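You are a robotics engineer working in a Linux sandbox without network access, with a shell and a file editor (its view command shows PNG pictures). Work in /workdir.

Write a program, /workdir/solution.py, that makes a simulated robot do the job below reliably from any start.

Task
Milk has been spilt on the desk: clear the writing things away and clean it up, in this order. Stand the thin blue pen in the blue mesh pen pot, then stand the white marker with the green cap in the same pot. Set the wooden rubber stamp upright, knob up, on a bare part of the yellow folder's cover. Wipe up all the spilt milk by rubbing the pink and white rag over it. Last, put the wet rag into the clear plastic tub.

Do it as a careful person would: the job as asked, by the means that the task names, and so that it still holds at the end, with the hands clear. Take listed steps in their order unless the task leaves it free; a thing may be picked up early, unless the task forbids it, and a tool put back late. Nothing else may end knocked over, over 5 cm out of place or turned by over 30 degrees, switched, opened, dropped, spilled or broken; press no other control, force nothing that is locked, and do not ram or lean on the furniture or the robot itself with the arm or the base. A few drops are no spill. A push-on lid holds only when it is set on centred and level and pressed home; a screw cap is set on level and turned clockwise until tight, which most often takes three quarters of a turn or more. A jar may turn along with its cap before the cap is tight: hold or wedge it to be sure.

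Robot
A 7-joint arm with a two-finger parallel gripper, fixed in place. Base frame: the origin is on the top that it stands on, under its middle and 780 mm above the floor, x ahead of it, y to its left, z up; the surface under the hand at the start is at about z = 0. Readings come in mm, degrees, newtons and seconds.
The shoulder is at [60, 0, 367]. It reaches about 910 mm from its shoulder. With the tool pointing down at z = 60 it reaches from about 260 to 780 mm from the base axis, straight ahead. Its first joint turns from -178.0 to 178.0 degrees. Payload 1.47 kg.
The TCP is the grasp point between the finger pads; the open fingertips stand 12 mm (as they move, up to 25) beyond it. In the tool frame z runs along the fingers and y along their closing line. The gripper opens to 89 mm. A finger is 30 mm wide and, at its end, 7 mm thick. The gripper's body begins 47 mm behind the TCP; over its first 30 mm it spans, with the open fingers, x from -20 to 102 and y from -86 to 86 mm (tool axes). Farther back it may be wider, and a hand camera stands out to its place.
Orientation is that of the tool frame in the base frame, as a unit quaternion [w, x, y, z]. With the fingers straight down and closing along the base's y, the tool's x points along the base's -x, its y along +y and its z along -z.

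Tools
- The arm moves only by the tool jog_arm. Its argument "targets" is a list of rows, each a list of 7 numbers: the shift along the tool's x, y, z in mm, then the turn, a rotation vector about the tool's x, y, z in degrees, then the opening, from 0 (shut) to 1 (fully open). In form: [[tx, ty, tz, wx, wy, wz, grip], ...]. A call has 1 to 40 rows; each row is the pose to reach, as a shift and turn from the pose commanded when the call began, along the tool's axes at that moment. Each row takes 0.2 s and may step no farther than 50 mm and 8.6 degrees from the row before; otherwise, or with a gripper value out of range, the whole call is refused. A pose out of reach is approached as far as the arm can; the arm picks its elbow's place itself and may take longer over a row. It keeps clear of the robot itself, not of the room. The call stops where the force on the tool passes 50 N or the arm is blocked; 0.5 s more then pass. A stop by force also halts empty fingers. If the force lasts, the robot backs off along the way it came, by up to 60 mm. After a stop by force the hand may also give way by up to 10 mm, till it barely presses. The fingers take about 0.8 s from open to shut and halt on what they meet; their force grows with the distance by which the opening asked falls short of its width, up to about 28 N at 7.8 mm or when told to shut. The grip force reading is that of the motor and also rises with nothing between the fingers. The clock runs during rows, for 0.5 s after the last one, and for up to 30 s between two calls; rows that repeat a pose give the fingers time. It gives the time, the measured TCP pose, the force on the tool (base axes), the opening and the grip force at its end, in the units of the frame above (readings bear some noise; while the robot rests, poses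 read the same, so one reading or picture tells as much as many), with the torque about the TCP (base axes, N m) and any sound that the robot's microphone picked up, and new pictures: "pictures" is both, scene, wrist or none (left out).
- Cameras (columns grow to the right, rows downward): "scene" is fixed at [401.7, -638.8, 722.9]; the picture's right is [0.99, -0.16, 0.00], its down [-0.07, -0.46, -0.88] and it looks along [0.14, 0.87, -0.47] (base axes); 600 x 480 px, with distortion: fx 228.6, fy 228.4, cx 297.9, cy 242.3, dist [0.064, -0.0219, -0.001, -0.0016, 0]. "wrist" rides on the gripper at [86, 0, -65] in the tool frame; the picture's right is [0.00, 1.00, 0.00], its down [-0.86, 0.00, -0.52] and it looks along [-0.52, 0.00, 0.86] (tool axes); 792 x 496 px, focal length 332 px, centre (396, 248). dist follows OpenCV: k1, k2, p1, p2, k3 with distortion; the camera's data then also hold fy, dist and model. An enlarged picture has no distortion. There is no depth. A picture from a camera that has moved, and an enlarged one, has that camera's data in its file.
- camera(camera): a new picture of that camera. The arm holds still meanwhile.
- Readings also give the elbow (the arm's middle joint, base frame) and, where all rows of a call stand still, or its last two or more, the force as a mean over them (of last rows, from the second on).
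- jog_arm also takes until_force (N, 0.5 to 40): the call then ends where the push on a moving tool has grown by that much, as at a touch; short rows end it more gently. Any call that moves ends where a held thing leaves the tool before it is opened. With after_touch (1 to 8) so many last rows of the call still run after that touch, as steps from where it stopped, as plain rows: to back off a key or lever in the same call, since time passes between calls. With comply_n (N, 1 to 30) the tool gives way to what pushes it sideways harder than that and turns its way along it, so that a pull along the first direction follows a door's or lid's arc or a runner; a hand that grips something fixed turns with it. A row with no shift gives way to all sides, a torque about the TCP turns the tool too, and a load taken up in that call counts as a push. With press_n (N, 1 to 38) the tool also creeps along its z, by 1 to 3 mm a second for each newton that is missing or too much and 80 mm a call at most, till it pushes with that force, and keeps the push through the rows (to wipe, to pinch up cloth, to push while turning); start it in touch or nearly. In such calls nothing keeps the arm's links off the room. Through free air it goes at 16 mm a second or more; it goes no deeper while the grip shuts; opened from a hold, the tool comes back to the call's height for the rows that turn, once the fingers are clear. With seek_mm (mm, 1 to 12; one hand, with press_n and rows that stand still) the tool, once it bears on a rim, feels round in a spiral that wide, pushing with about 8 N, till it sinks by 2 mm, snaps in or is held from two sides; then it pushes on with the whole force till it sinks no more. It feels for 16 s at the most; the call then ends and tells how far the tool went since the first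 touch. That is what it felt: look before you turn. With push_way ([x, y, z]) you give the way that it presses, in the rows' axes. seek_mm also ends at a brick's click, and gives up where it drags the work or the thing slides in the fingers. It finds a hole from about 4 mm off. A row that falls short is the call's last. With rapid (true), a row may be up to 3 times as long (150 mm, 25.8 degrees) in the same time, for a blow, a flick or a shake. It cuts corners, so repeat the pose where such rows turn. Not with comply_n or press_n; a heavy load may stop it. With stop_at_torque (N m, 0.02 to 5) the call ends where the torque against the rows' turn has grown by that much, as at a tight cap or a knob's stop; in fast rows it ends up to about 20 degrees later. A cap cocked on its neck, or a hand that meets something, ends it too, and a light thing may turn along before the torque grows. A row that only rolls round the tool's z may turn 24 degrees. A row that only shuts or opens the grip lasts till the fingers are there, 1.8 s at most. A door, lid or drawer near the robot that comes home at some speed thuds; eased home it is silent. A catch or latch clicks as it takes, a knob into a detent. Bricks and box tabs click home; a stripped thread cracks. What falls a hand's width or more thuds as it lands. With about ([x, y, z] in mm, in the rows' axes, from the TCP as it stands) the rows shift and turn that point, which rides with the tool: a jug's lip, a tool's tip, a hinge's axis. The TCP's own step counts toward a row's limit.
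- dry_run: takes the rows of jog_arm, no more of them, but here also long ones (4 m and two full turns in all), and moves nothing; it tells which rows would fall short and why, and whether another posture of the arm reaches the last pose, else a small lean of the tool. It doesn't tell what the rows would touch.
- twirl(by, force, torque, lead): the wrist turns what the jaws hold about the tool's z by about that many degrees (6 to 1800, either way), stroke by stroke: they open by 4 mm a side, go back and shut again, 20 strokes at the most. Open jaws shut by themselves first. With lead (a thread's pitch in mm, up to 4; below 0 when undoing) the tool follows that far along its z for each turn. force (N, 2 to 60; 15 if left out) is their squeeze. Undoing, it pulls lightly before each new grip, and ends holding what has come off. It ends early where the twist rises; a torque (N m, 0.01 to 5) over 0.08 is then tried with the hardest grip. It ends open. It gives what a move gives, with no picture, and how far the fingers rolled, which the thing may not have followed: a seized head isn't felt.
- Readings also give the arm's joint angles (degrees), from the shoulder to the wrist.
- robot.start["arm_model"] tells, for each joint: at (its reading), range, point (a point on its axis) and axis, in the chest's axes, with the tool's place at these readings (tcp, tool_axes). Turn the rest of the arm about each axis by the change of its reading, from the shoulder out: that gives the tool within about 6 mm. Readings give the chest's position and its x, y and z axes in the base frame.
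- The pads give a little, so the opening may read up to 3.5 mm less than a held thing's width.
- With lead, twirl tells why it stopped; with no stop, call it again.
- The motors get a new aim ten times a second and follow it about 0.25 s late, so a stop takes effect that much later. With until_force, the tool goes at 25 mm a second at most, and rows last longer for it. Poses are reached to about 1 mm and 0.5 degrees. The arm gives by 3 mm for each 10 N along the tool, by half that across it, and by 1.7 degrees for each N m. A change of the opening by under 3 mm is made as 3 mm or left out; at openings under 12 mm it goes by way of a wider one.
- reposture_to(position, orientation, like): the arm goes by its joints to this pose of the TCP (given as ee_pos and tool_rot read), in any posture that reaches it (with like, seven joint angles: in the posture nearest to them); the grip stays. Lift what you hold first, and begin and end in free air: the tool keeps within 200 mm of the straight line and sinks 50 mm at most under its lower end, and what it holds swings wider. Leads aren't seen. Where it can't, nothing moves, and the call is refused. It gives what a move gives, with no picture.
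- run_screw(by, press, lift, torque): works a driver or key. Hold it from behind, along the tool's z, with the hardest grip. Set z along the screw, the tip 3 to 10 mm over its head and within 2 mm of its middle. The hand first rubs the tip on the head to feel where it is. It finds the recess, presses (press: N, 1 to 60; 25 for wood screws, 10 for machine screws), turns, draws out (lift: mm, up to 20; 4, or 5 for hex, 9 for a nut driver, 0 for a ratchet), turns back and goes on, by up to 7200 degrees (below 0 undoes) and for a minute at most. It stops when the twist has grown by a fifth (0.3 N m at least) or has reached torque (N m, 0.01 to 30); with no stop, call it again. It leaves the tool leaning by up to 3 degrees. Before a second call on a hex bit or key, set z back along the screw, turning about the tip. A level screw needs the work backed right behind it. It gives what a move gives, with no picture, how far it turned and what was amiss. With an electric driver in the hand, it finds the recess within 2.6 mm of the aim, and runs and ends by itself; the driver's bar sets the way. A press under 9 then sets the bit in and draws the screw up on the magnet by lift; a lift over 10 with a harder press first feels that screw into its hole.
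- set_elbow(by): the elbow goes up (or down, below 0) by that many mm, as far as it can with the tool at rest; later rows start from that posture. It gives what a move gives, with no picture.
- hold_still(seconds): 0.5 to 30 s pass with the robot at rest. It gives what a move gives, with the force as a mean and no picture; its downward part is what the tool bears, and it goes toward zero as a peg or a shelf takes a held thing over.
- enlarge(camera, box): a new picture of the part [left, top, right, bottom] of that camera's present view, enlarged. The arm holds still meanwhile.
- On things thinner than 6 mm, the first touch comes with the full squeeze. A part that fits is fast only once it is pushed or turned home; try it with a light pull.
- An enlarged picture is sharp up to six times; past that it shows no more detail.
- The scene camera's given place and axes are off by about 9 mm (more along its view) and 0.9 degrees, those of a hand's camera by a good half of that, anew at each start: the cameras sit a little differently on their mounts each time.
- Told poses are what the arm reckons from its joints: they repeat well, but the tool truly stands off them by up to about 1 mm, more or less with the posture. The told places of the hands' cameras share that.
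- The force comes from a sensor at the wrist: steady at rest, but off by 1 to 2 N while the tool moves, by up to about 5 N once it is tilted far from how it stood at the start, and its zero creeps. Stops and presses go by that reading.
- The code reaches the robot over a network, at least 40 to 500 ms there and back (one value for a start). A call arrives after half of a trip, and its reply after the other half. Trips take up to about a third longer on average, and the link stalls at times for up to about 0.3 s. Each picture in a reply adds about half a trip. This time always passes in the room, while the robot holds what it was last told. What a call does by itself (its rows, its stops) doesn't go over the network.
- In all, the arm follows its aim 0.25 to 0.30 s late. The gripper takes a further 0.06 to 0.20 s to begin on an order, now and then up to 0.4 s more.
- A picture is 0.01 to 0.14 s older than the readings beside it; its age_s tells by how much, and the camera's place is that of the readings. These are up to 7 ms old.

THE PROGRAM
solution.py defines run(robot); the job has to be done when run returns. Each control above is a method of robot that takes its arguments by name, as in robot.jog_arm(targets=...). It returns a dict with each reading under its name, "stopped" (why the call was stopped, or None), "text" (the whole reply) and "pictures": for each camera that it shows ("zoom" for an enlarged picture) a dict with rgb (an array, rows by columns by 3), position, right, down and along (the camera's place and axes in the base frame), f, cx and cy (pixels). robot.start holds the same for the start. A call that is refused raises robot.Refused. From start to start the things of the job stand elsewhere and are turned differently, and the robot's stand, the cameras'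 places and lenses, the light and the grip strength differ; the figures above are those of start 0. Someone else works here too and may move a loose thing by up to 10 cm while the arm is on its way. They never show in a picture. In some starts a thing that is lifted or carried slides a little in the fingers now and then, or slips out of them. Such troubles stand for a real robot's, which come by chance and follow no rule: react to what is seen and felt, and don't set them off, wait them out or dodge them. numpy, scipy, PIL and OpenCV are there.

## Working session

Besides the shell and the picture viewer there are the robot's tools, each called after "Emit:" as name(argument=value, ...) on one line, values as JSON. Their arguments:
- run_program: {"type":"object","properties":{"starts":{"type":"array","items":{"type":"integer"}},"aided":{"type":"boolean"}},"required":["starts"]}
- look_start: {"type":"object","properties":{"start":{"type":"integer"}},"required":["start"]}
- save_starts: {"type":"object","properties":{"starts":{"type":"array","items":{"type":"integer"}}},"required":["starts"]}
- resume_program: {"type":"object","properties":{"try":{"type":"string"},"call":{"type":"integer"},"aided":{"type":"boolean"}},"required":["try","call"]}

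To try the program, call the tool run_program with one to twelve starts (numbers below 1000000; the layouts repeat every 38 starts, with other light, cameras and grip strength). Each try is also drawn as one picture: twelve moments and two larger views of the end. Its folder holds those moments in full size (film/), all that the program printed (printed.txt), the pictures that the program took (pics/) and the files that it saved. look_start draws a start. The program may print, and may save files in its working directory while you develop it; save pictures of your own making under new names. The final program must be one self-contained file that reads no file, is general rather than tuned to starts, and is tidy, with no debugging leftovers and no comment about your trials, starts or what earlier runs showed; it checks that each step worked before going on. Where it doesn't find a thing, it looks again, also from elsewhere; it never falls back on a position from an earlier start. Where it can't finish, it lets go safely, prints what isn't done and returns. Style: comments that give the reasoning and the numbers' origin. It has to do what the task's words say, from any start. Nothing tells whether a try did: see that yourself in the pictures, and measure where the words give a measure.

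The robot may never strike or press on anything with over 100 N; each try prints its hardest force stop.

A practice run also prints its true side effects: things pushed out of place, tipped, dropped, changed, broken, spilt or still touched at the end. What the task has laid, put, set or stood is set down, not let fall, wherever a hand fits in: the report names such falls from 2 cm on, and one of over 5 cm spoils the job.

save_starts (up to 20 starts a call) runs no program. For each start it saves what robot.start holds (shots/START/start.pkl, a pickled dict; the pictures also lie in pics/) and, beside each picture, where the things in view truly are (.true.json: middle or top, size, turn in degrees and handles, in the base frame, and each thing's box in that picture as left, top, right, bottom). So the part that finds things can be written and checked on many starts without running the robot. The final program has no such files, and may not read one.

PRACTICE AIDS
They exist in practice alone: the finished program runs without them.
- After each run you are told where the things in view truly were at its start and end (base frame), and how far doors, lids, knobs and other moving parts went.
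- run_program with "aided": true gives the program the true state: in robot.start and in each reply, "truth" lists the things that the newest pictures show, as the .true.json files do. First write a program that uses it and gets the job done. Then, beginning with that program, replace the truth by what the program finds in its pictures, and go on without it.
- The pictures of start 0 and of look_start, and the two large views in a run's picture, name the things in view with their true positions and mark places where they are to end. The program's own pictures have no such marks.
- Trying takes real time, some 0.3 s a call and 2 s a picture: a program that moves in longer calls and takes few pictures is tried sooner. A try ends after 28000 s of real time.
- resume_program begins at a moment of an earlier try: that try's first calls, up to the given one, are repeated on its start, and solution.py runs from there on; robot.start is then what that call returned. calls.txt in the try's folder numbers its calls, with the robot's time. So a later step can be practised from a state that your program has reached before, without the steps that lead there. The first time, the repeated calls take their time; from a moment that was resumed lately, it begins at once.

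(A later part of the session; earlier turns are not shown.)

```bash
cd /workdir && cat src/p8* src/p9*
```

```text
# ----------------------------------------------------------------------------------
# The job
# ----------------------------------------------------------------------------------

def by_block(grip):
    """Whether the held thing's axis runs along the closing line."""
    return abs(grip.rot[1, 2]) > 0.9


class Job:
    def __init__(self, robot):
        self.robot, self.arm = robot, Arm(robot)
        self.eyes = Eyes(robot, self.arm)
        self.stale = True       # whether the desk has to be surveyed before going on
        self.held = None        # the thing in the fingers, and its pose in tool axes
        self.grip = None
        self.misfits = 0        # how often it has failed to touch down since it was taken
        self.missed = {}        # where each thing has last been missed
        self.rubbed = np.False_     # where the rag has been over the desk both ways
        self.rubs, self.wiped = 0, False

    @property
    def scene(self):
        return self.eyes.scene

    def review(self, point, with_hand=True):
        """Glances for whatever has been moved meanwhile, and returns the views.

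        The fixed camera often shows what the fingers hide. If a survey has put a thing that
        seemed gone back at the same place, the survey is believed from then on.
        """
        scene, close = self.scene, [self.eyes.snap()] if with_hand else []
        fixed = self.eyes.watched(point)
        for thing, pose in list(scene.poses.items()):
            believed = thing in self.missed and length(self.missed[thing] - pose.pos) < 4
            if believed or thing in scene.lost or not scene.has_moved(thing, close, fixed):
                continue
            if not (thing is POT and scene.follow_pot(close + fixed, fixed)):
                self.missed[thing] = pose.pos
                raise Trouble(f"the {thing.name} is no longer where it was")
        return close + fixed

    def need(self, *things):
        for thing in things:
            if thing in self.scene.lost:
                if self.eyes.misses > 2:      # the load may be what hides it
                    self.set_aside()
                raise Trouble(f"the {thing.name} is nowhere to be seen")
        if self.scene.milk is None:
            raise Trouble("no spilt milk is to be seen")

    def barred(self, pose, words):
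        """Notes a pose that the hand has failed to get to, and gives the trouble to raise."""
        self.scene.barred.append(pose)
        return Trouble(words)

    # Holding

    def hold(self, thing, grip):
        """Notes what is held. Shutting has drawn its axis into the plane between the pads."""
        if not by_block(grip):
            grip = Pose(grip.pos * [1, 0, 1], frame(grip.rot[:, 2] * [1, 0, 1], grip.rot[:, 1]))
        self.held, self.grip, self.arm.load = thing, grip, carried(grip, thing.spheres)

    def still_holds(self):
        """The pads give up to 3.5 mm, and a clip or a slanting hold adds a few."""
        return self.held.radius < self.arm.width < 2 * self.held.radius + 14

    def check_held(self):
        if not self.still_holds():
            raise Trouble(f"the {self.held.name} isn't in the fingers")

    def let_go(self, opening):
        self.arm.set_jaws(opening)
        self.held, self.misfits, self.arm.load, self.arm.limp = None, 0, NO_LOAD, False

    def measure_grip(self, views):
        """Sees whether the held thing has swung about the closing line, or slid in the pads."""
        thing, tool, grip = self.held, self.arm.pose, self.grip
        if thing is RAG or by_block(grip):
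            return
        views = [view.showing_load() for view in views]
        self.scene.prepare(thing, views)
        axis = grip.rot[:, 2]
        place = ((fingertip(0) - 8) * UP - grip.pos) @ axis
        pinched = grip.pos + place * axis

        def doubt(poses):
            """One view lacks depth. The axis stays in the pads, near its old slant or plumb."""
            local = compose(invert(tool), poses)
            seen_from_thing = apply(local.rot.mT, pinched - local.pos)
            hanging = angle_between(poses.rot[..., 2], math.copysign(1, place) * UP)
            change = np.abs(seen_from_thing[:, 2] - place) \
                + np.minimum(angle_between(local.rot[..., 2], axis), hanging)
            return 0.004 * change + 0.005 * length(level(seen_from_thing)) ** 2

        reach = 24 if thing is STAMP else 60
        swing, along = combinations(np.arange(-100.0, 101, 2), np.arange(-reach, reach + 1, 4))
        turns = turn([0, 1, 0], swing)
        starts = Pose(pinched + apply(turns, np.outer(along - place, axis)), turns @ grip.rot)
        found = fit(thing, compose(tool, starts), views,
                    freedoms([[2], [0.7], [2]] * tool.rot.T, [2 * tool.rot[:, 1]]), doubt=doubt)
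        # It has to beat the unchanged grip clearly, given the cameras' remaining error of 2 mm.
        now, errors = compose(tool, grip), np.stack(combinations(*[[-2, 0, 2]] * 3), -1)
        unchanged = score(thing, spread(now.pos + errors, now.rot[None]), views).max()
        if found.score > max(unchanged + 0.13, thing.sure - 0.15):
            self.hold(thing, compose(invert(tool), found.pose))

    # Pen, marker and stamp

    def choose_grip(self, thing, destination):
        """The grip that is best for both taking the thing and putting it down; and its opening.

        The fingers open wider than the thing by a margin. That is narrowed while the best grip is
        poor (over 5), and only where there is none at all do they squeeze in.
        From a tight spot it may first have to be laid aside, by whatever grip there is room for.
        That detour costs more than the poorest hold (15), so it is only made where it has to be.
        """
        scene, least, choice, detour = self.scene, np.inf, None, 20
        for margin, narrowness, enough in ((22, 0.0, 5), (13, 1.5, np.inf), (8, 0.0, np.inf)):
            opening, squeeze = 2 * thing.radius + margin, margin < 10
            options = plans(scene, grips(scene, thing, opening, squeeze), HOVER, self.arm.joints)
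            for number, plan in enumerate(options[:12]):
                if number >= 3 and least < detour:
                    break
                grip = compose(invert(plan.pose), scene.poses[thing])
                for put_down, cost in ((destination, narrowness), (aside, narrowness + detour)):
                    ends = plans(scene, put_down(scene, thing, grip, opening), thing.rise,
                                 plan.joints, 90)
                    cost += plan.cost + 0.5 * ends[0].cost if ends else np.inf
                    if cost < least:
                        least, choice = cost, (plan, opening)
                    if ends:
                        break
            if least < enough:
                break
        if choice is None:
            raise Trouble(f"the {thing.name} can't be reached")
        return choice

    def still_good(self, plan, candidates):
        """The plan's pose as a fresh look has it; None if that is blocked now or far off."""
        if plan.index >= len(candidates.cost):
            return None
        pose = pick(candidates.poses, plan.index)
        same = length(pose.pos - plan.pose.pos) < 20 and np.trace(pose.rot.T @ plan.pose.rot) > 2.93
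        return pose if same and candidates.cost[plan.index] < plan.cost + 3 else None

    def check_way(self, thing, pose, opening):
        """Looks whether the hand still fits at a grip, and gives the views."""
        views = self.review(pose.pos)
        if hand_gap(self.scene.solids(thing, FOLDER), pose, opening) < -BRUSH:
            raise Trouble(f"something has come into the way of the {thing.name}")
        return views

    def reach_for(self, thing, plan, opening):
        """Brings the hand to just over a grip, and gives the views of its last look.

        Something may be put in the way at any time. So the hand first stops above all loose
        things (the pen stands 145 mm high in the pot), looks, and feels its way down from there.
        Close beside its stand the robot won't come straight down, so there it keeps farther out.
        """
        arm, pose = self.arm, plan.pose
        if gap(STAND, pose.pos[None], 0) < 45:
            plan = plan._replace(pose=shifted(pose, 20 * unit(level(pose.pos))))
        arm.set_jaws(opening)
        if not arm.come_over(plan, HOVER, 185, self.scene.solids()):
            raise self.barred(pose, f"there is no way to the {thing.name}")
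        self.check_way(thing, pose, opening)
        arm.go(shifted(plan.pose, HOVER * UP), until_force=5)
        return self.check_way(thing, pose, opening)

    def take(self, thing, destination):
        arm, scene = self.arm, self.scene
        plan, opening = self.choose_grip(thing, destination)
        pose = plan.pose
        self.reach_for(thing, plan, opening)
        lies_low = pose.pos[2] - tip_drop(pose.rot, opening) < scene.ground(thing) + 1.5
        if arm.touch_down(pose, 3 if lies_low else 0) > 5:
            raise self.barred(pose, f"the fingers met something over the {thing.name}")
        arm.set_jaws(0)
        scene.earlier.pop(thing, None)
        self.hold(thing, compose(invert(arm.pose), scene.poses.pop(thing)))
        self.check_held()
        gripped = arm.pose
        arm.go(*arm.way_up(HOVER), speed=90)
        self.check_held()
        try:
            views = self.review(arm.pose.pos)
        except Trouble:      # what is out of its place may be caught in the fingers as well
            arm.touch_down(gripped, 0)
            self.release(None, opening, HOVER)
            raise
        self.measure_grip(views)

    def bring_over(self, destination, target, opening):
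        """Carries the held thing over its place, and gives the pose to sink to."""
        arm, scene, thing = self.arm, self.scene, self.held
        for _ in range(6):
            options = plans(scene, destination(scene, thing, self.grip, opening), thing.rise,
                            arm.joints, 90)
            if not options:
                if target is not None:      # to be taken up again by another grip
                    self.set_aside()
                raise Trouble(f"the {thing.name} can't be put down as it was held")
            plan = self.eyes.in_plain_view(options, thing.rise)
            routes = scene.routes(arm.pose.pos, plan.pose.pos)
            if not arm.carry(plan, thing.rise, scene.solids(), routes):
                scene.barred.append(plan.pose)
                continue
            self.check_held()
            self.measure_grip(self.review(plan.pose.pos))
            pose = self.still_good(plan, destination(scene, thing, self.grip, opening))
            if pose is not None:
                arm.go(shifted(pose, thing.rise * UP))
                return pose
        raise Trouble(f"the {thing.name} can't be brought over its place")

    def release(self, target, opening, rise):
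        """Lets go and draws back, once the fixed camera shows that the target is still there."""
        arm, scene = self.arm, self.scene
        self.check_held()
        if target is not None:      # the hand's camera is too close now to make it out
            aimed_at = scene.poses[target].pos
            self.review(aimed_at, with_hand=False)
            if length(scene.poses[target].pos - aimed_at) > 15:
                raise Trouble(f"the {target.name} has moved away")
        if self.held is not RAG:
            scene.poses[self.held] = compose(arm.pose, self.grip)
        self.let_go(opening)
        arm.go(shifted(arm.pose, rise * UP), speed=65)
        arm.set_jaws(FULL_OPENING)

    def put(self, destination, target):
        """Sets the held thing down. If that fails twice, it may sit otherwise than is believed."""
        thing, opening = self.held, 2 * self.held.radius + 20
        if self.misfits >= 2:
            self.set_aside()
            raise Trouble(f"the {thing.name} has to be taken anew")
        pose = self.bring_over(destination, target, opening)
        if not self.arm.set_down(pose):
            self.misfits += 1
            raise self.barred(pose, f"the {thing.name} doesn't touch down where it should")
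        self.release(target, opening, 70)

    def place(self, thing, destination, target, arrived):
        """Takes a thing to its place, unless it is there already, and looks whether it stays."""
        scene = self.scene
        if self.held is None:
            if arrived(thing):
                return
            self.take(thing, destination)
        self.put(destination, target)
        views = self.eyes.look_at(at_height(scene.poses[thing].pos, 60))
        seen = [each for each in RIGID
                if each in (target, thing) and views and scene.search(each, views)]
        if thing not in seen or not arrived(thing):
            raise Trouble(f"the {thing.name} isn't seen where it belongs")

    def stand_pen(self):
        self.need(PEN, POT)
        self.place(PEN, into_pot, POT, self.scene.in_pot)

    def stand_marker(self):
        self.need(MARKER, POT)
        self.place(MARKER, into_pot, POT, self.scene.in_pot)

    def set_stamp(self):
        self.need(STAMP)
        self.place(STAMP, onto_cover, FOLDER, self.scene.on_bare_cover)

    # Rag and milk

    def check_rag(self, views):
        if self.scene.rag_has_moved(views):
            raise Trouble("the rag is no longer where it was")

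    def pinch_rag(self):
        """Gathers a fold between the fingers and lifts the rag until it hangs free."""
        arm, scene, opening = self.arm, self.scene, 70.0
        if scene.rag is None:
            raise Trouble("the rag is nowhere to be seen")
        options = plans(scene, pinches(scene, opening), HOVER, arm.joints)
        if not options:
            raise Trouble("the rag can't be reached")
        pose = options[0].pose
        self.check_rag(self.reach_for(RAG, options[0], opening))
        arm.follow(pose, until_force=12)
        self.check_rag(self.review(pose.pos))
        arm.set_jaws(0)
        self.held, arm.load, arm.limp = RAG, RAG.spheres, True
        self.check_held()
        arm.go(shifted(arm.pose, RAG.rise * UP), speed=90)
        self.check_held()

    def lay_rag(self, destination, target=None):
        """Lowers the hanging rag slowly, so that it folds up under the fingers."""
        pose = self.bring_over(destination, target, 40.0)
        self.arm.go(shifted(pose, 60 * UP), speed=50)
        self.arm.follow(pose, until_force=6)
        self.release(target, 40.0, 110)

    def rub(self, wet):
        """Lands the rag beside the wet and rubs two zigzags that cross; tells if it found a way."""
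        arm, scene, chart = self.arm, self.scene, self.scene.chart
        if self.held is None:
            self.pinch_rag()
        area = chart.points[chart.grown(wet, 10)]
        sweep = best_sweep(scene, area, wet, arm.joints)
        if sweep is None:
            return False
        landing, joints = sweep.landing(wet)
        if not arm.travel(joints, scene.solids()):
            raise Trouble("there is no way to the spill")
        self.check_held()
        self.review(sweep.hub)
        now = sweep.landing(wet)
        if now is None or length(now[0] - landing) > 1:
            raise Trouble("something has come into the way of the rag")
        arm.go(shifted(sweep.poses(landing), 38 * UP), speed=60)
        arm.touch_down(shifted(sweep.poses(landing), 2 * UP), 3)
        self.rubs, crossed = self.rubs + 1, True
        for angle in bearing(sweep.hub) + np.array([0, 90]):
            self.check_held()
            self.review(sweep.hub)
            path = sweep.strokes(area, angle)
            arm.wipe(sweep.poses(path), scene.solids())
            crossed = crossed & chart.swept(path, 18)      # the rag cleans about 25 mm to each side
        # Whether its fringe has cleaned what the fingers can't get to is left to the eye.
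        self.rubbed = self.rubbed | (crossed if (crossed & wet).sum() > 0.2 * wet.sum() else wet)
        arm.go(shifted(arm.pose, RAG.rise * UP), speed=90)
        self.check_held()
        return True

    def wipe_milk(self):
        """A thin film hardly shows: all of the spill is rubbed, and then whatever still shows."""
        self.need()
        scene = self.scene
        while not self.wiped:
            seen = self.eyes.look_for_milk()
            scene.milk = scene.milk | seen
            wet = seen | scene.chart.opened(scene.milk & ~self.rubbed, 3)
            if wet.any() and self.rubs < 10 and self.rub(wet):
                continue
            if seen.any() or not self.rubs:
                raise Trouble("there is milk that the rag doesn't get to")
            self.wiped = True

    def stow_rag(self):
        self.need(TUB)
        scene = self.scene
        if self.held is None:
            if scene.rag_in_tub(scene.survey):
                return
            self.pinch_rag()
        self.lay_rag(into_tub, TUB)
        views = self.eyes.look_at(scene.poses[TUB].pos + 30 * UP)
        if not (views and scene.search(TUB, views) and scene.rag_in_tub(views)):
            raise Trouble("the rag isn't seen in the tub")

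    # Mending what went wrong

    def recover(self):
        """Gets the hand up and clear, with whatever it truly holds, ready for a fresh survey."""
        arm = self.arm
        self.stale = True
        for _ in range(2):      # the load may also slip out on the way up
            if self.held is not None and not self.still_holds():
                self.let_go(max(arm.width + 15, 25))
            # From 290 mm on, even a pen that hangs by its end clears what stands in the pot.
            rise = (220 if self.held is None else 290) - arm.pose.pos[2]
            if rise > 5:
                arm.follow(*arm.way_up(rise), speed=90)
        if self.held is None:
            arm.set_jaws(FULL_OPENING)

    def persist(self, step, attempts=10):
        """Tries a step until it has been seen to work; tells whether it did.

        A picture that shows too little can upset the arithmetic; that calls for a new look too.
        """
        for _ in range(attempts):
            try:
                if self.stale:
                    self.eyes.survey(self.held)
                    self.stale = False
                step()
                return True
            except (Trouble, self.robot.Refused, ValueError, LookupError, cv2.error) as trouble:
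                print(f"Trying again: {trouble}")
                self.recover()
        return False

    def set_aside(self):
        """Empties the hand onto the free desk, which it feels for: the load may have shifted."""
        if self.held is RAG:
            self.lay_rag(rag_aside)
        elif self.held is not None:
            opening = 2 * self.held.radius + 20
            self.arm.touch_down(self.bring_over(aside, None, opening), 35)
            self.release(None, opening, 70)

    def give_up(self):
        """Leaves the hand empty and clear. A wet rag is best left in the tub."""
        if self.held is RAG and self.rubs:
            self.persist(self.stow_rag, 2)
        if self.held is not None:
            self.persist(self.set_aside, 3)


def run(robot):
    job = Job(robot)
    steps = [("stand the pen in the pot", job.stand_pen),
             ("stand the marker in the pot", job.stand_marker),
             ("set the stamp on the folder", job.set_stamp),
             ("wipe up the milk", job.wipe_milk),
             ("put the rag into the tub", job.stow_rag)]
    # The second round begins with a fresh survey, and acts only where something no longer holds.
    for _ in range(2):
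        job.stale = True
        for number, (_, step) in enumerate(steps):
            if not job.persist(step):
                job.give_up()
                print("Not done: " + "; ".join(words for words, _ in steps[number:]))
                return
    print("The job is done.")
```

```bash
cd /workdir && cat src/p5* src/p6*
```

```text
# ----------------------------------------------------------------------------------
# What is known of the desk
# ----------------------------------------------------------------------------------

def onto(plane, points):
    """The points, moved up or down into the x-y plane of a pose."""
    return points - UP * dot(points - plane.pos, plane.rot[:, 2]) / plane.rot[2, 2]


def yellow_area(views, plane):
    """The points of the plane that the largest yellow patch covers."""
    chart = Chart(np.array([400.0, 0.0, 0.0]), 900, 4.0)
    points = onto(plane, chart.points)
    yellows = patches(overlay(views, "yellow", points) > 0.5)
    return points[yellows[0]] if yellows else np.zeros((0, 3))


def folder_outline(views, plane):
    """The folder's pose in a plane, from the oblong round its yellow; None unless it all shows."""
    points = yellow_area(views, plane)
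    if len(points) < 500:
        return None
    middle, sides, angle = cv2.minAreaRect(points[:, :2].astype(np.float32))
    if np.any(np.abs(np.sort(sides)[::-1] / 2 - FOLDER.half) > 20):
        return None
    centre, along = onto(plane, at_height(middle, 0)), heading(angle + 90 * (sides[0] < sides[1]))
    return Pose(centre, frame(plane.rot[:, 2], np.cross(UP, along * np.sign(along @ centre))))


def cover_plane(views, folder):
    """The plane in which all views show the yellow's outline at the same place."""
    grid = np.stack(combinations(range(-190, 191, 3), range(-140, 141, 3), 0), -1)
    points = folder.pos + grid @ folder.rot.T
    yellows = [blur(view.colour("yellow"), 1.5) for view in views]
    seen = np.array([view.sample(blur(view.clear, 4), points) > 0.99 for view in views])

    def plane(terms):
        return Pose(at_height(folder.pos, terms[0]), frame([*terms[1:] / 100, 1], folder.rot[:, 1]))

    def discord(terms):
        shown = seen * [v.sample(y, onto(plane(terms), points)) for v, y in zip(views, yellows)]
        return (seen * (shown - shown.sum(0) / np.maximum(seen.sum(0), 1)) ** 2).sum()

    simplex = [folder.pos[2], 0, 0] + np.vstack([np.zeros(3), 8 * np.eye(3)])
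    return plane(optimize.minimize(discord, simplex[0], method="Nelder-Mead", options={
        "initial_simplex": simplex, "xatol": 0.2, "fatol": 1.0}).x)


def colour_cast(views, folder):
    """The (red, yellow) of the white paper on the folder, where it isn't overexposed."""
    grid = np.stack(combinations(*[range(-110, 111, 6)] * 2, 0), -1)
    points, samples = folder.pos + grid @ folder.rot.T, []
    for view in views:
        logs = view.sample(view.logs, points)[view.sample(view.clear, points) > 0.99]
        samples.append(logs[(length(logs[:, :2]) < 0.25) & (logs[:, 2] > 4) & (logs[:, 2] < 5.45)])
    samples = np.vstack(samples)
    return np.median(samples[:, :2], 0) if len(samples) > 30 else np.zeros(2)


class Scene:
    """The latest pose of each rigid thing, and the areas that paper, rag and milk cover."""

    def __init__(self, folder):
        self.poses = {FOLDER: folder}
        self.room = Pose(level(folder.pos), turn(UP, bearing(folder.rot[:, 0])))
        self.chart = Chart(self.in_room(-80, -200), 560, 2.5)
        self.survey, self.lost = [], []      # the latest survey's views, and what they didn't show
        self.first_survey = []               # shows what the desk was like before anything fell
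        self.earlier = {}                    # the fixed camera's views of each thing where it is
        self.barred = []                     # tool poses that the hand has failed to get to
        self.bare = self.top = self.rag = self.milk = self.wettable = None
        # Behind the folders stand a computer and a screen, 300 mm high. On the robot's side
        # of them lie plugs and leads up to 62 mm high, on the other side a keyboard.
        self.fixtures = STAND + [
            block(self.in_room(-100, 400), self.room.rot, np.array([700, 305, 330])),
            block(self.in_room(-440, -10), self.room.rot, np.array([255, 150, 62])),
            block(self.in_room(290, 50), self.room.rot, np.array([105, 75, 32]))]
        local = (self.chart.points - self.room.pos) @ self.room.rot
        self.in_range = (np.abs(local[..., :2] - [-100, -210]) < [460, 340]).all(-1) \
            & (gap(self.fixtures, self.chart.points[..., None, :] + 20 * UP, 0) > 0)

    def in_room(self, x, y, z=0.0):
        """A point given from the folder's middle, along its long side and across."""
        return self.room.pos + self.room.rot @ [x, y, z]

    def solids(self, *without):
        return self.fixtures + [thing.solid(pose) for thing, pose in self.poses.items()
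                                if thing not in without]

    def on_cover(self, points):
        return onto(self.poses[FOLDER], points)

    def inside_cover(self, points):
        folder = self.poses[FOLDER]
        local = (self.on_cover(points) - folder.pos) @ folder.rot[:, :2]
        return -outside(np.abs(local) - FOLDER.half)

    def bare_room(self, points):
        """How far the points lie from the paper and from the cover's edge."""
        return lookup(self.bare, self.chart.cell(points))

    def free_spots(self, wet):
        """Places all over the desk, and how far each lies from its edge, the wet and all things."""
        room = self.chart.depth(self.top if wet is None else self.top & ~wet)[::6, ::6]
        spots = self.chart.points[::6, ::6][room > 0]
        return spots, np.minimum(room[room > 0], gap(self.solids(), spots[:, None] + 10 * UP, 0))

    def routes(self, start, goal):
        """Pairs of corners by which to carry a thing: well within the desk's edge, or straight."""
        depth, routes = self.chart.depth(self.top), []
        for margin in (150, 100):
            spots = self.chart.points[depth > margin]
            routes.append([spots[length(level(spots - end)).argmin()] for end in (start, goal)])
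        return routes + [(start, goal)]

    def ground(self, thing):
        """The height of what a thing lies on."""
        spheres = carried(self.poses[thing], thing.spheres)
        return max((spheres[:, 2] - spheres[:, 3]).min(), 0.0)

    def in_pot(self, stick):
        """Whether the stick's foot is on the pot's floor and its head stands out of the mouth."""
        if not isinstance(stick, Stick) or stick not in self.poses or POT not in self.poses:
            return False
        (foot, head), pot = stick.ends(self.poses[stick]), self.poses[POT].pos
        if foot[2] > 25 or head[2] < POT.height:
            return False
        at_rim = foot + (head - foot) * (POT.height - foot[2]) / (head[2] - foot[2])
        return max(length(level(foot - pot)), length(level(at_rim - pot))) < POT.radius + 4

    def on_bare_cover(self, stamp):
        """Whether the stamp stands upright with all its sole on the yellow."""
        pose, signs = self.poses[stamp], np.stack(combinations([-1, 1], [-1, 1], 0), -1)
        corners = pose.pos + signs * stamp.half @ pose.rot.T
        return pose.rot[2, 2] > 0.95 and (self.bare_room(corners) > 0).all()

    # Finding. One view tells only how a thing has slid about; several tell its height too.

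    def prepare(self, thing, views):
        for view in views:
            if thing is STAMP and "raised wood" not in view.maps:
                view.mark_raised_wood(self.survey, self.first_survey)

    def best_fit(self, thing, views):
        return max(self.fits(thing, views), key=lambda each: each.score, default=Fit(None, 0.0))

    def search(self, thing, views):
        """Notes the thing's best fit in these views, if it is good enough; tells whether it is."""
        best = self.best_fit(thing, views)
        if best.score > thing.sure:
            self.note(thing, best.pose)
        return best.score > thing.sure

    def has_moved(self, thing, close, fixed):
        """Whether the hand's views miss a thing, or the fixed camera's show it changed.

        Shadows and glare change up to a quarter of its contrast, a shift by 6 mm over 0.4 of it.
        """
        if thing is FOLDER:
            return self.cover_has_moved(close + fixed)
        if self.in_pot(thing):
            return False
        pose, earlier = pick(self.poses[thing], None), self.earlier.get(thing, [])
        self.prepare(thing, close + fixed + earlier)
        if earlier and any(change_since(thing, pose, view, earlier) > 0.35 for view in fixed):
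            return True
        return any(score(thing, pose, [view]) < 0.25 * thing.sure
                   for view in close if share_in_view(thing, pose, view) > 0.8)

    def follow_pot(self, views, fixed):
        """Finds the pot again at a glance; no other thing shows clearly enough for that."""
        self.earlier[POT] = fixed
        return self.search(POT, views)

    def note(self, thing, pose):
        """What stands in the pot moves with it."""
        if thing is POT:
            for stick in filter(self.in_pot, (PEN, MARKER)):
                self.poses[stick] = shifted(self.poses[stick], pose.pos - self.poses[POT].pos)
        self.poses[thing] = pose

    def seeds(self, thing, views, colour, height, size, count):
        """Likely places of a coloured part. Between surveys, things move by 100 mm at most."""
        allowed = self.chart.grown(self.top, 15) & self.in_range
        if thing in self.poses and views is not self.survey:
            allowed = allowed & (length(level(self.chart.points - self.poses[thing].pos)) < 180)
        values = np.zeros(allowed.shape, np.float32)
        values[allowed] = overlay(views, colour, self.chart.points[allowed] + height * UP)
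        return peaks(self.chart, values, size, count) + height * UP

    def fits(self, thing, views):
        """The best fit for each way in which the thing may rest."""
        starts = [pick(self.poses[thing], None)] if thing in self.poses else []
        if thing is POT:
            starts.append(spread(self.seeds(POT, views, "blue", 0, 70, 5), np.eye(3)[None]))
        elif thing is TUB:
            starts.append(spread(self.seeds(TUB, views, "lilac", 0, 110, 4), yaws(15, 180)))
        elif thing is STAMP:
            starts += self.stamp_starts(views)
        else:
            starts.append(spread(self.seeds(thing, views, thing.colour, thing.radius, 20, 25),
                                 yaws(10) @ turn([0, 1, 0], 90.0), thing.coloured))
        fits = [fit(thing, poses, views, SLIDING) for poses in starts if len(poses.pos)]
        if isinstance(thing, Stick) and not any(each.score > 0.7 for each in fits):
            if len(views) > 1:      # with more freedom, a fit has to score clearly better
                fits += [Fit(pose, value - 0.06) for pose, value in self.propped_fits(thing, views)]
            if len(views) > 2 and POT in self.poses:
                fits.append(fit_in_pot(thing, self.poses[POT], views))
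        return fits

    def stamp_starts(self, views):
        """Upright or on its side, on the desk, in the tub or on the cover."""
        self.prepare(STAMP, views)
        folder, starts = self.poses[FOLDER], []
        # Upright, its knob shows best; on its side, any part from its block to its knob may.
        for rots, height, anchors in ((yaws(30, 180), STAMP.knob, STAMP.knob),
                                      (yaws(15) @ turn([1, 0, 0], 90.0), STAMP.radius,
                                       np.arange(STAMP.knob, 10, -8))):
            spots = self.seeds(STAMP, views, "raised wood", height, 28, 12)
            if TUB in self.poses:
                spots[TUB.beyond_rim(self.poses[TUB], spots) < 0] += TUB.floor * UP
            starts.append(spread(spots[self.inside_cover(spots) < 0], rots, anchors))
            spots = self.seeds(STAMP, views, "raised wood", height + folder.pos[2], 28, 12)
            spots = self.on_cover(spots[self.inside_cover(spots) > 0]) + height * UP
            starts.append(spread(spots, folder.rot @ rots, anchors))
        return starts

    def propped_fits(self, stick, views):
        """A fit for a stick that lies on top of something, if there is one."""
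        points = np.vstack([self.seeds(stick, views, stick.colour, z, 20, 10) for z in (20, 40)])
        pitches = turn([0, 1, 0], np.array([70.0, 90.0, 110.0]))
        starts = spread(points, (yaws(15)[:, None] @ pitches).reshape(-1, 3, 3), stick.coloured)
        fits = [fit(stick, starts, views, FLOATING, 2)] if len(points) else []
        return [each for each in fits if stick.ends(each.pose)[0][2] > -6]

    def map_cover(self, views):
        """Fits the cover's slope, and maps how much bare room there is round each spot of it."""
        found = folder_outline(views, cover_plane(views, self.poses[FOLDER]))
        if found is None:
            raise Trouble("the yellow folder can't be made out")
        self.poses[FOLDER] = found
        yellow = overlay(views, "yellow", self.on_cover(self.chart.points)) > 0.5
        self.bare = self.chart.depth(self.chart.closed(yellow, 5)).astype(np.float32)

    def cover_has_moved(self, views):
        """Whether the yellow is gone from a fifth of where it lay bare; low views can't tell."""
        views = [view for view in views if view.place[2] > 250]
        points = self.on_cover(self.chart.points[self.bare > 5])
        seen = sum(view.sample(view.clear, points) for view in views) > 0.99
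        return np.mean(seen & (overlay(views, "yellow", points) < 0.3)) > 0.2

    def map_top(self, views):
        """The desk's top is where all views show its cloth; the overhang shows in only a few."""
        chart = self.chart
        seen = sum(view.sample(view.clear, chart.points) for view in views) > 1.5
        cloth = (overlay(views, "cloth", chart.points) > 0.85) & seen & self.in_range
        self.top = chart.hull(chart.opened(cloth, 20) | (self.inside_cover(chart.points) > -20))

    def map_milk(self, views):
        """The spill is a smooth white patch with desk cloth all round it."""
        chart = self.chart
        white = overlay(views, "white", chart.points) > 0.5
        cloth = (overlay(views, "cloth", chart.points) > 0.5) & self.in_range
        smooth = overlay(views, "smooth", chart.points) > 0.5
        # Opening by 14 mm removes the marker's barrel and the flat parts of the rag.
        for core in patches(chart.opened(white & smooth, 14)):
            patch = chart.grown(core, 25) & white
            around = chart.grown(patch, 18) & ~chart.grown(patch, 6)
            if (cloth & (self.inside_cover(chart.points) < 0))[around].mean() > 0.6:
                self.milk = patch
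                # Milk may be pushed onto the cloth round it; what is pale there now is no milk.
                self.wettable = chart.grown(patch, 70) & chart.grown(self.top, -5) \
                    & chart.closed(cloth | patch, 12)
                return

    def in_sight(self, eye, points):
        """Whether nothing stands between the points on the desk and the eye."""
        rays = points[:, None] + unit(eye - points)[:, None] * np.arange(0.0, 280, 6)[:, None]
< truncated lines 281-335 >
...or the bunched rag of this radius round the tips


def plans(scene, candidates, rise, near, swing=170):
    """The candidates that the arm can come straight down to from `rise` above, best first.

    What has once barred the hand's way may not show in the pictures. So poses cost more as
    far as they are like a barred one: within a pot's width, and from the same side.
    """
    poses, costs = candidates
    for barred in scene.barred:
        costs = costs + 6 * ramp(length(poses.pos - barred.pos), 80, 20) \
            * ramp(angle_between(poses.rot[:, :, 2], barred.rot[:, 2]), 90, 20)
    options = rank(costs, [shifted(poses, rise * UP), poses], scene.solids(), near, swing)
    return [Plan(cost, index, pick(poses, index), joints) for cost, index, joints in options]


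def with_clearance(poses, cost, solids, opening, wanted=14.0):
    """Adds the cost of the hand's clearance, for the poses that aren't ruled out already."""
    cost, open_ = cost.astype(float), np.isfinite(cost)
    cost[open_] += tightness(hand_gap(solids, pick(poses, open_), opening), wanted)
    return Candidates(poses, cost)


def shuts_freely(poses, solids, opening):
    """Whether nothing else comes between the fingers, as they shut from this opening."""
    return np.all([gap_at(solids, poses, finger_spheres(width)) >= 0
                   for width in np.arange(0.0, opening, 10)], 0)


def leaning(azimuth, tilt):
    """Directions that lean from straight down toward the azimuth."""
    tilt = np.radians(tilt)[:, None]
    return np.sin(tilt) * heading(azimuth) - np.cos(tilt) * UP


def viewpoints(eyes, target, tops):
    """Tool poses with the camera at the eyes, on the target, and the picture's top as given."""
    aim = unit(target - eyes)
    rot = frame(aim, np.cross(aim, tops)) @ frame(CAMERA_AIM, np.array([0, 1.0, 0])).T
    return Pose(eyes - rot @ CAMERA_PLACE, rot)


def viewpoints_past(target):
    """Eyes round a point, and tool poses that aim past it, so that no hanging rag hides it."""
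    azimuth, tilt, past = combinations(np.arange(0.0, 360, 15), [34.0, 42.0], [60, -60])
    eyes, aims = target - 410 * leaning(azimuth, tilt), leaning(azimuth + past, tilt - 15)
    return eyes, viewpoints(eyes, eyes + aims, heading(azimuth + past))


def grips_across(part, pose, ground, opening, depth):
    """Grips across a part's axis, with the fingers slanting toward the end that is to go down."""
    axis = pose.rot[:, 2]
    hold, slant, roll, flip = combinations(range(len(part.holds)), part.slants,
                                           np.arange(0.0, 360, 5), [1, -1])
    place, cost = np.array(part.holds, float)[hold].T
    point, down = pose.pos + np.outer(place, axis), -np.outer(np.sign(place), axis)
    across = turn(axis, roll) @ unit(np.cross(UP, axis) + [0, 1e-3, 0])
    inward = np.cross(across, down)
    angle = np.radians(slant)[:, None]
    rot = frame(np.cos(angle) * down + np.sin(angle) * inward, flip[:, None] * across)

    # A thin thing is taken with the pads' lower corners, a thick one with their middles.
    shut = 2 * part.radius
    on_pad = np.outer(-np.clip(rot[:, 2, 0] / 0.4, -1, 1), [max(15 - part.radius, 0), 0, 0]) \
        + [0, 0, fingertip(shut) - min(depth, 1.6 * part.radius)]
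    pos = point - apply(rot, on_pad)
    sunk = ground - pos[:, 2] + np.maximum(tip_drop(rot, opening), tip_drop(rot, shut))
    pos -= inward * (np.maximum(sunk, 0) / np.maximum(-inward[:, 2], 0.2))[:, None]
    # How far the pads reach past the axis: with too little, the thing is squeezed out.
    corners = pos[:, None] + tip_corners(shut) @ rot.mT
    bite = dot(corners - point[:, None], inward[:, None]).max((1, 2))

    cost = cost + ((slant - part.best_slant) / 25) ** 2 + tightness(bite, 4.6, 1.2)
    cost[(rot[:, 2, 2] > -0.3) | (np.abs(across[:, 2]) > 0.45)] = np.inf
    return Pose(pos, rot), cost


def grips(scene, thing, opening, squeeze=False):
    """All grips that there is room for; a stamp on its side can also be moved by its block.

    To squeeze in, the fingers take hold with their very ends and may brush the light tub aside.
    """
    pose, ground, depth = scene.poses[thing], scene.ground(thing), 7 if squeeze else 12
    poses, cost = grips_across(thing, pose, ground, opening, depth)
    if thing is STAMP:
        more, dearer = grips_across(Block, compose(pose, Block.place), ground, opening, depth)
        dearer[np.abs(more.rot[:, :, 1] @ pose.rot[:, 2]) < 0.99] = np.inf
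        poses, cost = joined([poses, more]), np.concatenate([cost, dearer])
    ignored = [thing] + [FOLDER] * int(ground > 6)      # the folder may be what it lies on
    solids = scene.solids(*ignored)
    cost[~shuts_freely(poses, solids, opening - 10 * squeeze)] = np.inf
    if squeeze and TUB in scene.poses:
        tub = TUB.solid(scene.poses[TUB])
        solids = scene.solids(TUB, *ignored) + [lambda p: tub(p) + BRUSH]
    return with_clearance(poses, cost, solids, opening)


def put_downs(scene, thing, grip, goals, cost, rise, opening):
    """Tool poses that lower a held thing straight down to the goals without touching anything."""
    solids = scene.solids(thing, FOLDER)
    clearance = np.min([gap_at(solids, shifted(goals, share * rise * UP), thing.spheres)
                        for share in (0, 0.2, 0.4, 0.6, 0.8)], 0)
    poses = compose(goals, invert(grip))
    cost = np.where(poses.rot[:, 2, 2] < 0.1, cost + tightness(clearance, 16, -3), np.inf)
    return with_clearance(poses, cost, scene.solids(thing), opening)


def into_pot(scene, stick, grip, opening):
    """The stick's free end goes to the pot's floor; it leans a little toward where it may rest."""
    offsets = np.vstack([[0, 0, 0], 11 * circle(8), 21 * circle(12)])
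    foot, azimuth, tilt, spin = combinations(range(len(offsets)), np.arange(0.0, 360, 45),
                                             [5.0, 12.0, 19.0], np.arange(0.0, 360, 20))
    upward = -leaning(azimuth + 180, tilt)
    free_end = math.copysign(1, grip.rot[:, 2] @ (grip.pos - [0, 0, fingertip(0)]))
    goals = Pose(scene.poses[POT].pos + offsets[foot] + POT.floor * UP + stick.half * upward,
                 frame(-free_end * upward, heading(spin)))
    # Leaning on the near rim, it leaves room for the next; its head should not overhang the spill.
    to_milk = unit(scene.chart.points[scene.milk].mean(0) - scene.poses[POT].pos)
    cost = 0.08 * np.abs(11 - dot(offsets[foot], heading(azimuth))[:, 0]) \
        + 0.7 * np.maximum(heading(azimuth) @ to_milk, 0)
    return put_downs(scene, stick, grip, goals, cost, stick.rise, opening)


def aside(scene, thing, grip, opening):
    """A thing lies or stands on the freest part of the desk, with both fingers equally low.

    A stamp that can't be stood as it is held is laid for a more slanting grip. That puts the
    wrist 200 mm out beyond its knob; the arm is nimblest with the wrist 420 mm from its base.
    """
    spots, room = scene.free_spots(scene.milk)
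    spots = spots[np.argsort(-room)[:24:4]]
    lying = yaws(30)[:, None] @ turn([0, 1, 0], 90.0) @ turn(UP, thing.rolls)
    goals, cost = spread(spots + thing.radius * UP, lying.reshape(-1, 3, 3)), 0
    if thing is STAMP:
        goals = shifted(goals, -thing.knob * goals.rot[:, :, 2])
        goals = joined([goals, spread(spots, yaws(30))])
        wrists = level(goals.pos + (thing.knob + 200) * goals.rot[:, :, 2])
        cost = (goals.rot[:, 2, 2] < 0.5) * (15 + np.abs(length(wrists) - 420) / 30)
    tools = goals.rot @ grip.rot.T
    cost = cost + 10 * np.abs(tools[:, 2, 1]) + 3 * (1 + tools[:, 2, 2])
    return put_downs(scene, thing, grip, goals, cost, thing.rise, opening)


def onto_cover(scene, stamp, grip, opening):
    """The stamp stands square on the sloping cover, well within the bare part at any turn.

    The low end is preferred: it rests on the desk, while the high end rests on the keyboard.
    """
    spots = scene.on_cover(scene.chart.points[::5, ::5].reshape(-1, 3))
    margin = scene.bare_room(spots) - length(stamp.half[:2])
    spots, margin = spots[margin > 8], margin[margin > 8]
    goals = spread(spots, scene.poses[FOLDER].rot @ yaws(20))
    cost = np.repeat(tightness(margin, 28) + spots[:, 2] - spots[:, 2].min(), 18)
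    return put_downs(scene, stamp, grip, goals, cost, stamp.rise, opening)


def upright_hands(toward, tilts):
    """Orientations with a level closing line, leaning any way; and a cost for leaning much."""
    azimuth, tilt, flip = combinations(toward + np.arange(0.0, 360, 20), tilts, [1, -1])
    return frame(leaning(azimuth, tilt), flip[:, None] * heading(azimuth + 90)), (tilt / 35) ** 2


def at_tips(points, rots):
    """Tool poses whose shut fingertips are at the points, the lowest corner at their height."""
    pos = points - fingertip(0) * level(rots[..., 2])
    return Pose(pos + tip_drop(rots, 0.0)[..., None] * UP, np.broadcast_to(rots, pos.shape + (3,)))


def pinches(scene, opening):
    """Pinches near the rag's middle, so that it hangs short. The tips stay 2 mm off the desk."""
    middle = scene.chart.points[scene.rag].mean(0)
    spots = middle + np.vstack([[0, 0, 0], 15 * circle(6), 30 * circle(8)])
    rots, tilting = upright_hands(bearing(middle), [5.0, 20.0, 30.0, 40.0, 50.0])
    spot, rot = combinations(range(len(spots)), range(len(rots)))
    depth = lookup(scene.chart.depth(scene.rag).astype(np.float32), scene.chart.cell(spots))
    cost = (length(spots - middle)[spot] / 18) ** 2 + tightness(depth, 25, 8)[spot] + tilting[rot]
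    poses = at_tips(spots[spot] + 2 * UP, rots[rot])
    cost[~shuts_freely(poses, scene.solids(), opening)] = np.inf
    return with_clearance(poses, cost, scene.solids(), opening)


def zigzag(points, angle):
    """Strokes at the angle that cover the points. They lie 22 mm apart: a finger is 30 wide."""
    axes = turn(UP, angle)
    along, across = (points @ axes)[:, :2].T
    path = []
    for number, y in enumerate(np.linspace(across.min() + 5, across.max() - 5,
                                           2 + int(np.ptp(across) / 22))):
        xs = along[np.abs(across - y) < 11]
        if len(xs):
            stroke = np.linspace(xs.min(), xs.max(), 2 + int(np.ptp(xs) / 22))[::(-1) ** number]
            path += [(x, y, 0) for x in stroke]
    return np.array(path) @ axes.T


def broom(points, pivot, closing):
    """Tool poses with the shut tips just over the points, and the fingers pointing from a pivot."""
    return at_tips(points + 2 * UP, frame(points - pivot, closing))


class Sweep:
    """A way to hold the hand for wiping, and the posture at the hub, from which all is checked."""

    def __init__(self, scene, hub, pivot, closing, joints):
        self.scene, self.hub, self.joints = scene, hub, joints
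        self.poses = functools.partial(broom, pivot=pivot, closing=closing)

    def safe(self, ways):
        """For ways out from the hub: whether hand and arm get to each step, and their postures."""
        solids, postures = self.scene.solids(), tracked(self.joints, ways)
        tips = ways.pos + fingertip(0) * ways.rot[..., 2]
        clearance = np.min([hand_gap(solids, ways, 0.0), link_gap(solids, postures, ways, 35),
                            gap(solids, tips[..., None, :], BUNCH)], 0)
        return np.minimum.accumulate(clearance) >= WIPING_ROOM, postures

    def outward(self, points):
        return self.hub + (points - self.hub) * np.linspace(0, 1, 16)[:, None, None]

    def drawn_in(self, points):
        """The points, moved toward the hub as far as it takes to be safe."""
        ways = self.outward(points)
        steps = np.maximum(self.safe(self.poses(ways))[0].sum(0) - 1, 0)
        return ways[steps, np.arange(len(steps))]

    def strokes(self, area, angle):
        """A zigzag over the area that begins and ends at the hub."""
        return np.vstack([self.hub, self.drawn_in(zigzag(area, angle)), self.hub])

    def landing(self, wet):
        """A dry spot where the rag comes down, to be rubbed into the milk and not laid on it.

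        Gives that spot and the posture over it, or None.
        """
        spots, room = self.scene.free_spots(wet)
        cost = tightness(room, 75) + length(spots - self.hub) / 100
        spots = spots[np.argsort(cost)[:150]]
        glide = self.poses(self.outward(spots))
        lift = glide.pos[-1] + np.linspace(0, RAG.rise, 8)[:, None, None] * UP
        safe, postures = self.safe(Pose(np.vstack([glide.pos, lift]),
                                        np.vstack([glide.rot, glide.rot[[-1] * 8]])))
        first = safe[-1].argmax()
        return (spots[first], postures[-1, first]) if safe[-1, first] else None


def best_sweep(scene, area, wet, near):
    """The sweep that gets nearest to all points of the area and has a landing; or None.

    The fingers point away from a pivot 380 mm behind their tips, like a broom. So they lean
    outward only where the reach asks for it, and the low wrist hardly moves past the pot.
    """
    spots, room = scene.free_spots(None)      # the hub is a roomy spot near the area's middle
    hub = spots[np.argmin(length(spots - area.mean(0)) + 4 * np.maximum(55 - room, 0))]
    azimuth, tilt, closing = combinations(np.arange(0.0, 360, 20), [6.0, 14.0, 22.0, 30.0, 38.0],
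                                          np.arange(0.0, 360, 30))
    pivots, closings = hub - 380 * leaning(azimuth, tilt), heading(closing)
    samples = area[np.random.default_rng(0).permutation(len(area))[:24]]
    stations = [broom(point, pivots, closings) for point in (hub, *samples)]
    crowding = [tightness(hand_gap(scene.solids(), poses, 0.0), 2 * WIPING_ROOM, WIPING_ROOM)
                for poses in stations]
    cost = crowding[0] + np.minimum(crowding, 40).mean(0) + (tilt / 35) ** 2
    options = rank(cost, stations, scene.solids(), near, forfeit=40, shortlist=100)[:40]
    sweeps = [Sweep(scene, hub, pivots[i], closings[i], joints) for _, i, joints in options]
    # The ranking lets the elbow swing freely; followed out from the hub, the arm may fall short.
    short = [option.cost + 0.5 * length(sweep.drawn_in(samples) - samples).mean()
             for option, sweep in zip(options, sweeps)]
    return next((sweeps[i] for i in np.argsort(short) if sweeps[i].landing(wet)), None)


def into_tub(scene, rag, grip, opening):
    """The tips end 30 mm over the tub's floor, on the folded rag, which is widest along their x."""
    tub = scene.poses[TUB]
    rots, cost = upright_hands(bearing(tub.rot[:, 0]), [1.0, 12.0, 24.0, 36.0])
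    cost = cost + 8 * (rots[:, :, 1] @ tub.rot[:, 0]) ** 2
    return with_clearance(at_tips(tub.pos + 30 * UP, rots), cost, scene.solids(), opening, 8)


def rag_aside(scene, rag, grip, opening):
    """The same over the freest part of the desk."""
    spots, room = scene.free_spots(scene.milk)
    rots, cost = upright_hands(0.0, [1.0, 12.0, 24.0, 36.0])
    poses = at_tips(spots[room.argmax()] + 30 * UP, rots)
    return with_clearance(poses, cost, scene.solids(), opening)
```

```bash
cd /workdir && cat src/p7*; ls runs/049_start500 runs/049_start518; ls runs/049_start500/pics | tail -5; tail -30 runs/049_start500/printed.txt; tail -20 runs/049_start518/printed.txt
```

```text
# ----------------------------------------------------------------------------------
# Looking
# ----------------------------------------------------------------------------------

# Eye, target and the picture's top for a survey, from the robot's base along the folder's
# sides. Together they show each part of the desk from three sides or more.
SURVEY = [((560, 130, 560), (600, 170, 0), 20), ((690, 70, 430), (760, 70, 0), 0),
          ((585, -170, 400), (600, -60, 0), 90), ((540, 60, 400), (510, 10, 0), 0),
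          ((480, -130, 400), (330, -35, 0), 0), ((460, 60, 390), (250, -5, 0), 0)]


class Eyes:
    """Takes pictures with both cameras, and keeps the scene up to date by them."""

    def __init__(self, robot, arm):
        self.robot, self.arm = robot, arm
        self.fixed = robot.camera(camera="scene")["pictures"]["scene"]
        self.errors = dict.fromkeys(("wrist", "scene"), (np.zeros(6), np.zeros(2)))
        self.calibrated = set()
        self.scene = None
        self.misses = 0      # how many surveys in a row have failed to show everything

    def solids(self):
        if self.scene is None:      # until the desk is known, stay above the screen's height
            return STAND + [lambda p: p[..., 2] - 310]
        return self.scene.solids()

    def view(self, picture, camera):
        arm, tool, load = self.arm, self.arm.pose, []
        robot = finger_outlines(tool, arm.width)
        if camera == "scene":
            robot += arm_outlines(tool, arm.joints)
        if arm.limp:      # once it is bunched up, it also stands out along the fingers
            tips = tool.pos + fingertip(0) * tool.rot[:, 2]
            load = [tips + np.vstack([RAG.hull, -RAG.hull @ tool.rot.T])]
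        elif len(arm.load):
            load = [outline_round(carried(tool, arm.load) + [0, 0, 0, 3])]
        view = View(picture, robot, load)
        view.correct(*self.errors[camera])
        return view

    def snap(self):
        return self.view(self.robot.camera(camera="wrist")["pictures"]["wrist"], "wrist")

    def watch(self, point, width):
        """The fixed camera's enlarged view of so many mm round a point, or of the nearest part."""
        whole = View(self.fixed)
        local = (point - whole.place) @ whole.axes
        slope = local[:2] / max(local[2], 150)
        distortion = 1 + self.fixed["dist"][0] * min(slope @ slope, 1)
        middle = whole.middle + whole.focal * slope * distortion
        size = np.array(whole.rgb.shape[1::-1], float)
        half = size / 2 * np.clip(whole.focal * width / max(local[2], 150) / size[0], 1 / 6, 0.9)
        middle = np.clip(middle, half + 1, size - half - 1)
        box = np.round([*(middle - half), *(middle + half)]).astype(int).tolist()
        return self.view(self.robot.enlarge(camera="scene", box=box)["pictures"]["zoom"], "scene")

    def watched(self, point, width=460):
        """A list with that view, provided that the fixed camera has been set right."""
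        return [self.watch(point, width)] if "scene" in self.calibrated else []

    def blocking(self, plan, rise):
        """How far (0 to 1) the arm hides what is under the hand from the fixed camera."""
        sight = [rod(np.array(self.fixed["position"]), plan.pose.pos * [1, 1, 0.4], 0)]
        tool, links = forward([plan.joints])
        return np.mean([ramp(min(gap(sight, links - drop, LINK_RADII),
                                 gap_at(sight, shifted(tool, -drop), BODY_SPHERES)), 35, -15)
                        for drop in (0, rise * UP)])

    def in_plain_view(self, options, rise):
        """The best of the plans, counting it against them if they block the fixed camera."""
        return min(options[:300], key=lambda plan: plan.cost + 4 * self.blocking(plan, rise))

    def look(self, poses, cost):
        """A list with the view from the best of these poses; empty if none can be reached."""
        arm, solids = self.arm, self.solids()
        cost = cost + tightness(arm.clearance(poses, solids), 40, 15)
        for option in rank(cost, [poses], solids, arm.joints)[:3]:
            if arm.travel(option.joints, solids):
                return [self.snap()]
        return []

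    def look_from(self, eye, target, top):
        """Looks from about there; the eye may give way outward or upward, the picture may turn."""
        out, up, roll = combinations([0, 50], [0, 50], [0, -15, 15, -30, 30, -60, 60])
        eyes = eye + np.outer(out, unit(level(eye))) + np.outer(up, UP)
        return self.look(viewpoints(eyes, target, heading(top + roll)),
                         (out + up) / 30 + (roll / 17) ** 2)

    def look_at(self, target):
        """Three close views of a point, from places at least 120 mm apart; steep, if it may be."""
        if self.arm.limp:
            eyes, poses = viewpoints_past(target)
        else:
            azimuth, tilt, top = combinations(np.arange(0.0, 360, 30), [10.0, 22.0, 34.0],
                                              np.arange(0.0, 360, 30))
            eyes = target - 290 * leaning(azimuth, tilt)
            poses = viewpoints(eyes, target, heading(top))
        cost, views = ((angle_between(eyes - target, UP) - 20) / 16) ** 2, []
        for _ in range(3):
            views += self.look(poses, cost)
            for view in views[-1:]:
                cost = np.where(length(eyes - view.place) < 120, np.inf, cost)
        return views

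    def look_for_milk(self):
        """Where milk shows in views from three sides."""
        scene, views = self.scene, []
        points = scene.chart.points[scene.chart.grown(scene.milk, 25)][::25]
        target = points.mean(0)
        eyes, poses = viewpoints_past(target)
        hidden = ~np.array([scene.in_sight(eye, points) for eye in eyes])
        cost = 15 * hidden.mean(1)
        for _ in range(2):
            views += self.look(poses, cost)
            for view in views[-1:]:
                cost = cost + 30 * (hidden & ~scene.in_sight(view.place, points)).mean(1)
                cost[length(eyes - view.place) < 130] = np.inf
        return scene.milk_seen(views + self.watched(target, 400))

    def find_folder(self):
        """Looks ahead, then to either side, from high up, until the whole folder has been seen."""
        here, plane = self.arm.pose, Pose(25 * UP, np.eye(3))      # the cover's mean height
        self.arm.go(Pose(at_height(here.pos, max(here.pos[2], 450)), here.rot))
        for azimuth in (0.0, 50.0, -50.0):
            out = heading(azimuth)
            views = self.look_from(480 * out + 620 * UP, 540 * out, azimuth)
            yellow = yellow_area(views, plane) if views else []
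            if len(yellow) > 200 and folder_outline(views, plane) is None:
                toward = bearing(yellow.mean(0))
                views += self.look_from(470 * heading(toward - 15) + 600 * UP,
                                        600 * heading(toward), toward)
            folder = folder_outline(views, plane) if views else None
            if folder is not None:
                return folder
        raise Trouble("the yellow folder is nowhere to be seen")

    def survey(self, held):
        """Looks the whole desk over and finds everything on it anew.

        After each survey that has missed something, all the viewpoints shift another way.
        """
        self.scene = scene = self.scene or Scene(self.find_folder())
        axes, views, fixed = scene.room.rot, [], []
        shift = 60 * heading(110.0 * self.misses) * (self.misses > 0)
        self.misses += 1      # until the end shows otherwise
        for number, (eye, target, top) in enumerate(SURVEY):
            views += self.look_from(axes @ (eye + shift), axes @ target, bearing(axes[:, 0]) + top)
            if number % 2:
                fixed.append(self.watch(axes @ [540, 20, 0], 800))
        if len(views) < 3:
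            raise Trouble("the desk can't be looked over")
        self.calibrate(views, fixed, Chart(axes @ [520, 0, 0], 480, 1.5))
        scene.survey, scene.first_survey = views, scene.first_survey or views
        stamped = STAMP in scene.poses and scene.inside_cover(scene.poses[STAMP].pos) > 0
        if not stamped or scene.cover_has_moved(views):      # the stamp would hide part of it
            scene.map_cover(views)
        if scene.milk is None:
            scene.map_top(views)
            scene.map_milk(views)
        if held is not RAG:
            scene.map_rag(views)
        scene.lost = [thing for thing in RIGID if thing is not held and not self.locate(thing)]
        scene.earlier = {thing: fixed for thing in RIGID if thing is not held}
        for view in views:      # the views are kept for long, so they are kept small
            view.maps.clear()
        if not scene.lost and scene.milk is not None and scene.rag is not None:
            self.misses = 0

    def calibrate(self, views, fixed, chart):
        """The wrist camera is set right by its own views, the fixed one by the wrist camera's."""
        if "wrist" not in self.calibrated:
            mount, agreeing = calibrate(views, itertools.combinations(views, 2), chart, [5, 0.5])
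            cast = colour_cast(views, self.scene.poses[FOLDER])
            self.set_right("wrist", views, mount, cast, agreeing)
        if "scene" not in self.calibrated:
            pairs = list(itertools.product(fixed, views))
            for _ in range(2):      # it starts far off, and finds more matches the second time
                mount, agreeing = calibrate(fixed, pairs, chart, [10, 0.9])
            spots = chart.points[::8, ::8].reshape(-1, 3)
            cloth = spots[overlay(views, "cloth", spots) > 0.9]
            self.set_right("scene", fixed, mount, cast_between(fixed, views, cloth), agreeing)

    def set_right(self, camera, views, mount, cast, agreeing):
        self.errors[camera] = mount, cast
        for view in views:
            view.correct(mount, cast)
        if agreeing > 100:      # good views give several hundred
            self.calibrated.add(camera)

    def locate(self, thing):
        """Seeks a thing in the survey, and from close by if its fit is weak; tells if it is found.

        One that isn't found may only be hidden, so its earlier place is still kept clear.
        """
        scene = self.scene
        earlier = scene.poses.get(thing)
        if scene.in_pot(thing):      # it stays there unless it shows elsewhere; another may hide it
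            if scene.search(thing, scene.survey) and scene.in_pot(thing):
                scene.note(thing, earlier)      # from so far off, its lean is easily misjudged
            return True
        for _ in range(2):
            best = scene.best_fit(thing, scene.survey)
            if best.pose is None:
                break
            scene.note(thing, best.pose)
            if best.score > thing.sure + 0.1:
                return True
            closer = self.look_at(at_height(best.pose.pos, 30))
            scene.survey += closer
            if closer and scene.search(thing, closer):
                return True
            if earlier is None:
                del scene.poses[thing]
            else:
                scene.note(thing, earlier)
        return False
runs/049_start500:
calls.txt
falls.txt
film
film.png
pics
printed.txt
solution.py

runs/049_start518:
calls.txt
falls.txt
film
film.png
pics
printed.txt
solution.py
284_wrist.png
286_wrist.json
286_wrist.png
288_wrist.json
288_wrist.png
FAILED stand_pen Trying again: there is no way to the pen
FAILED stand_marker Trying again: the marker is nowhere to be seen
```

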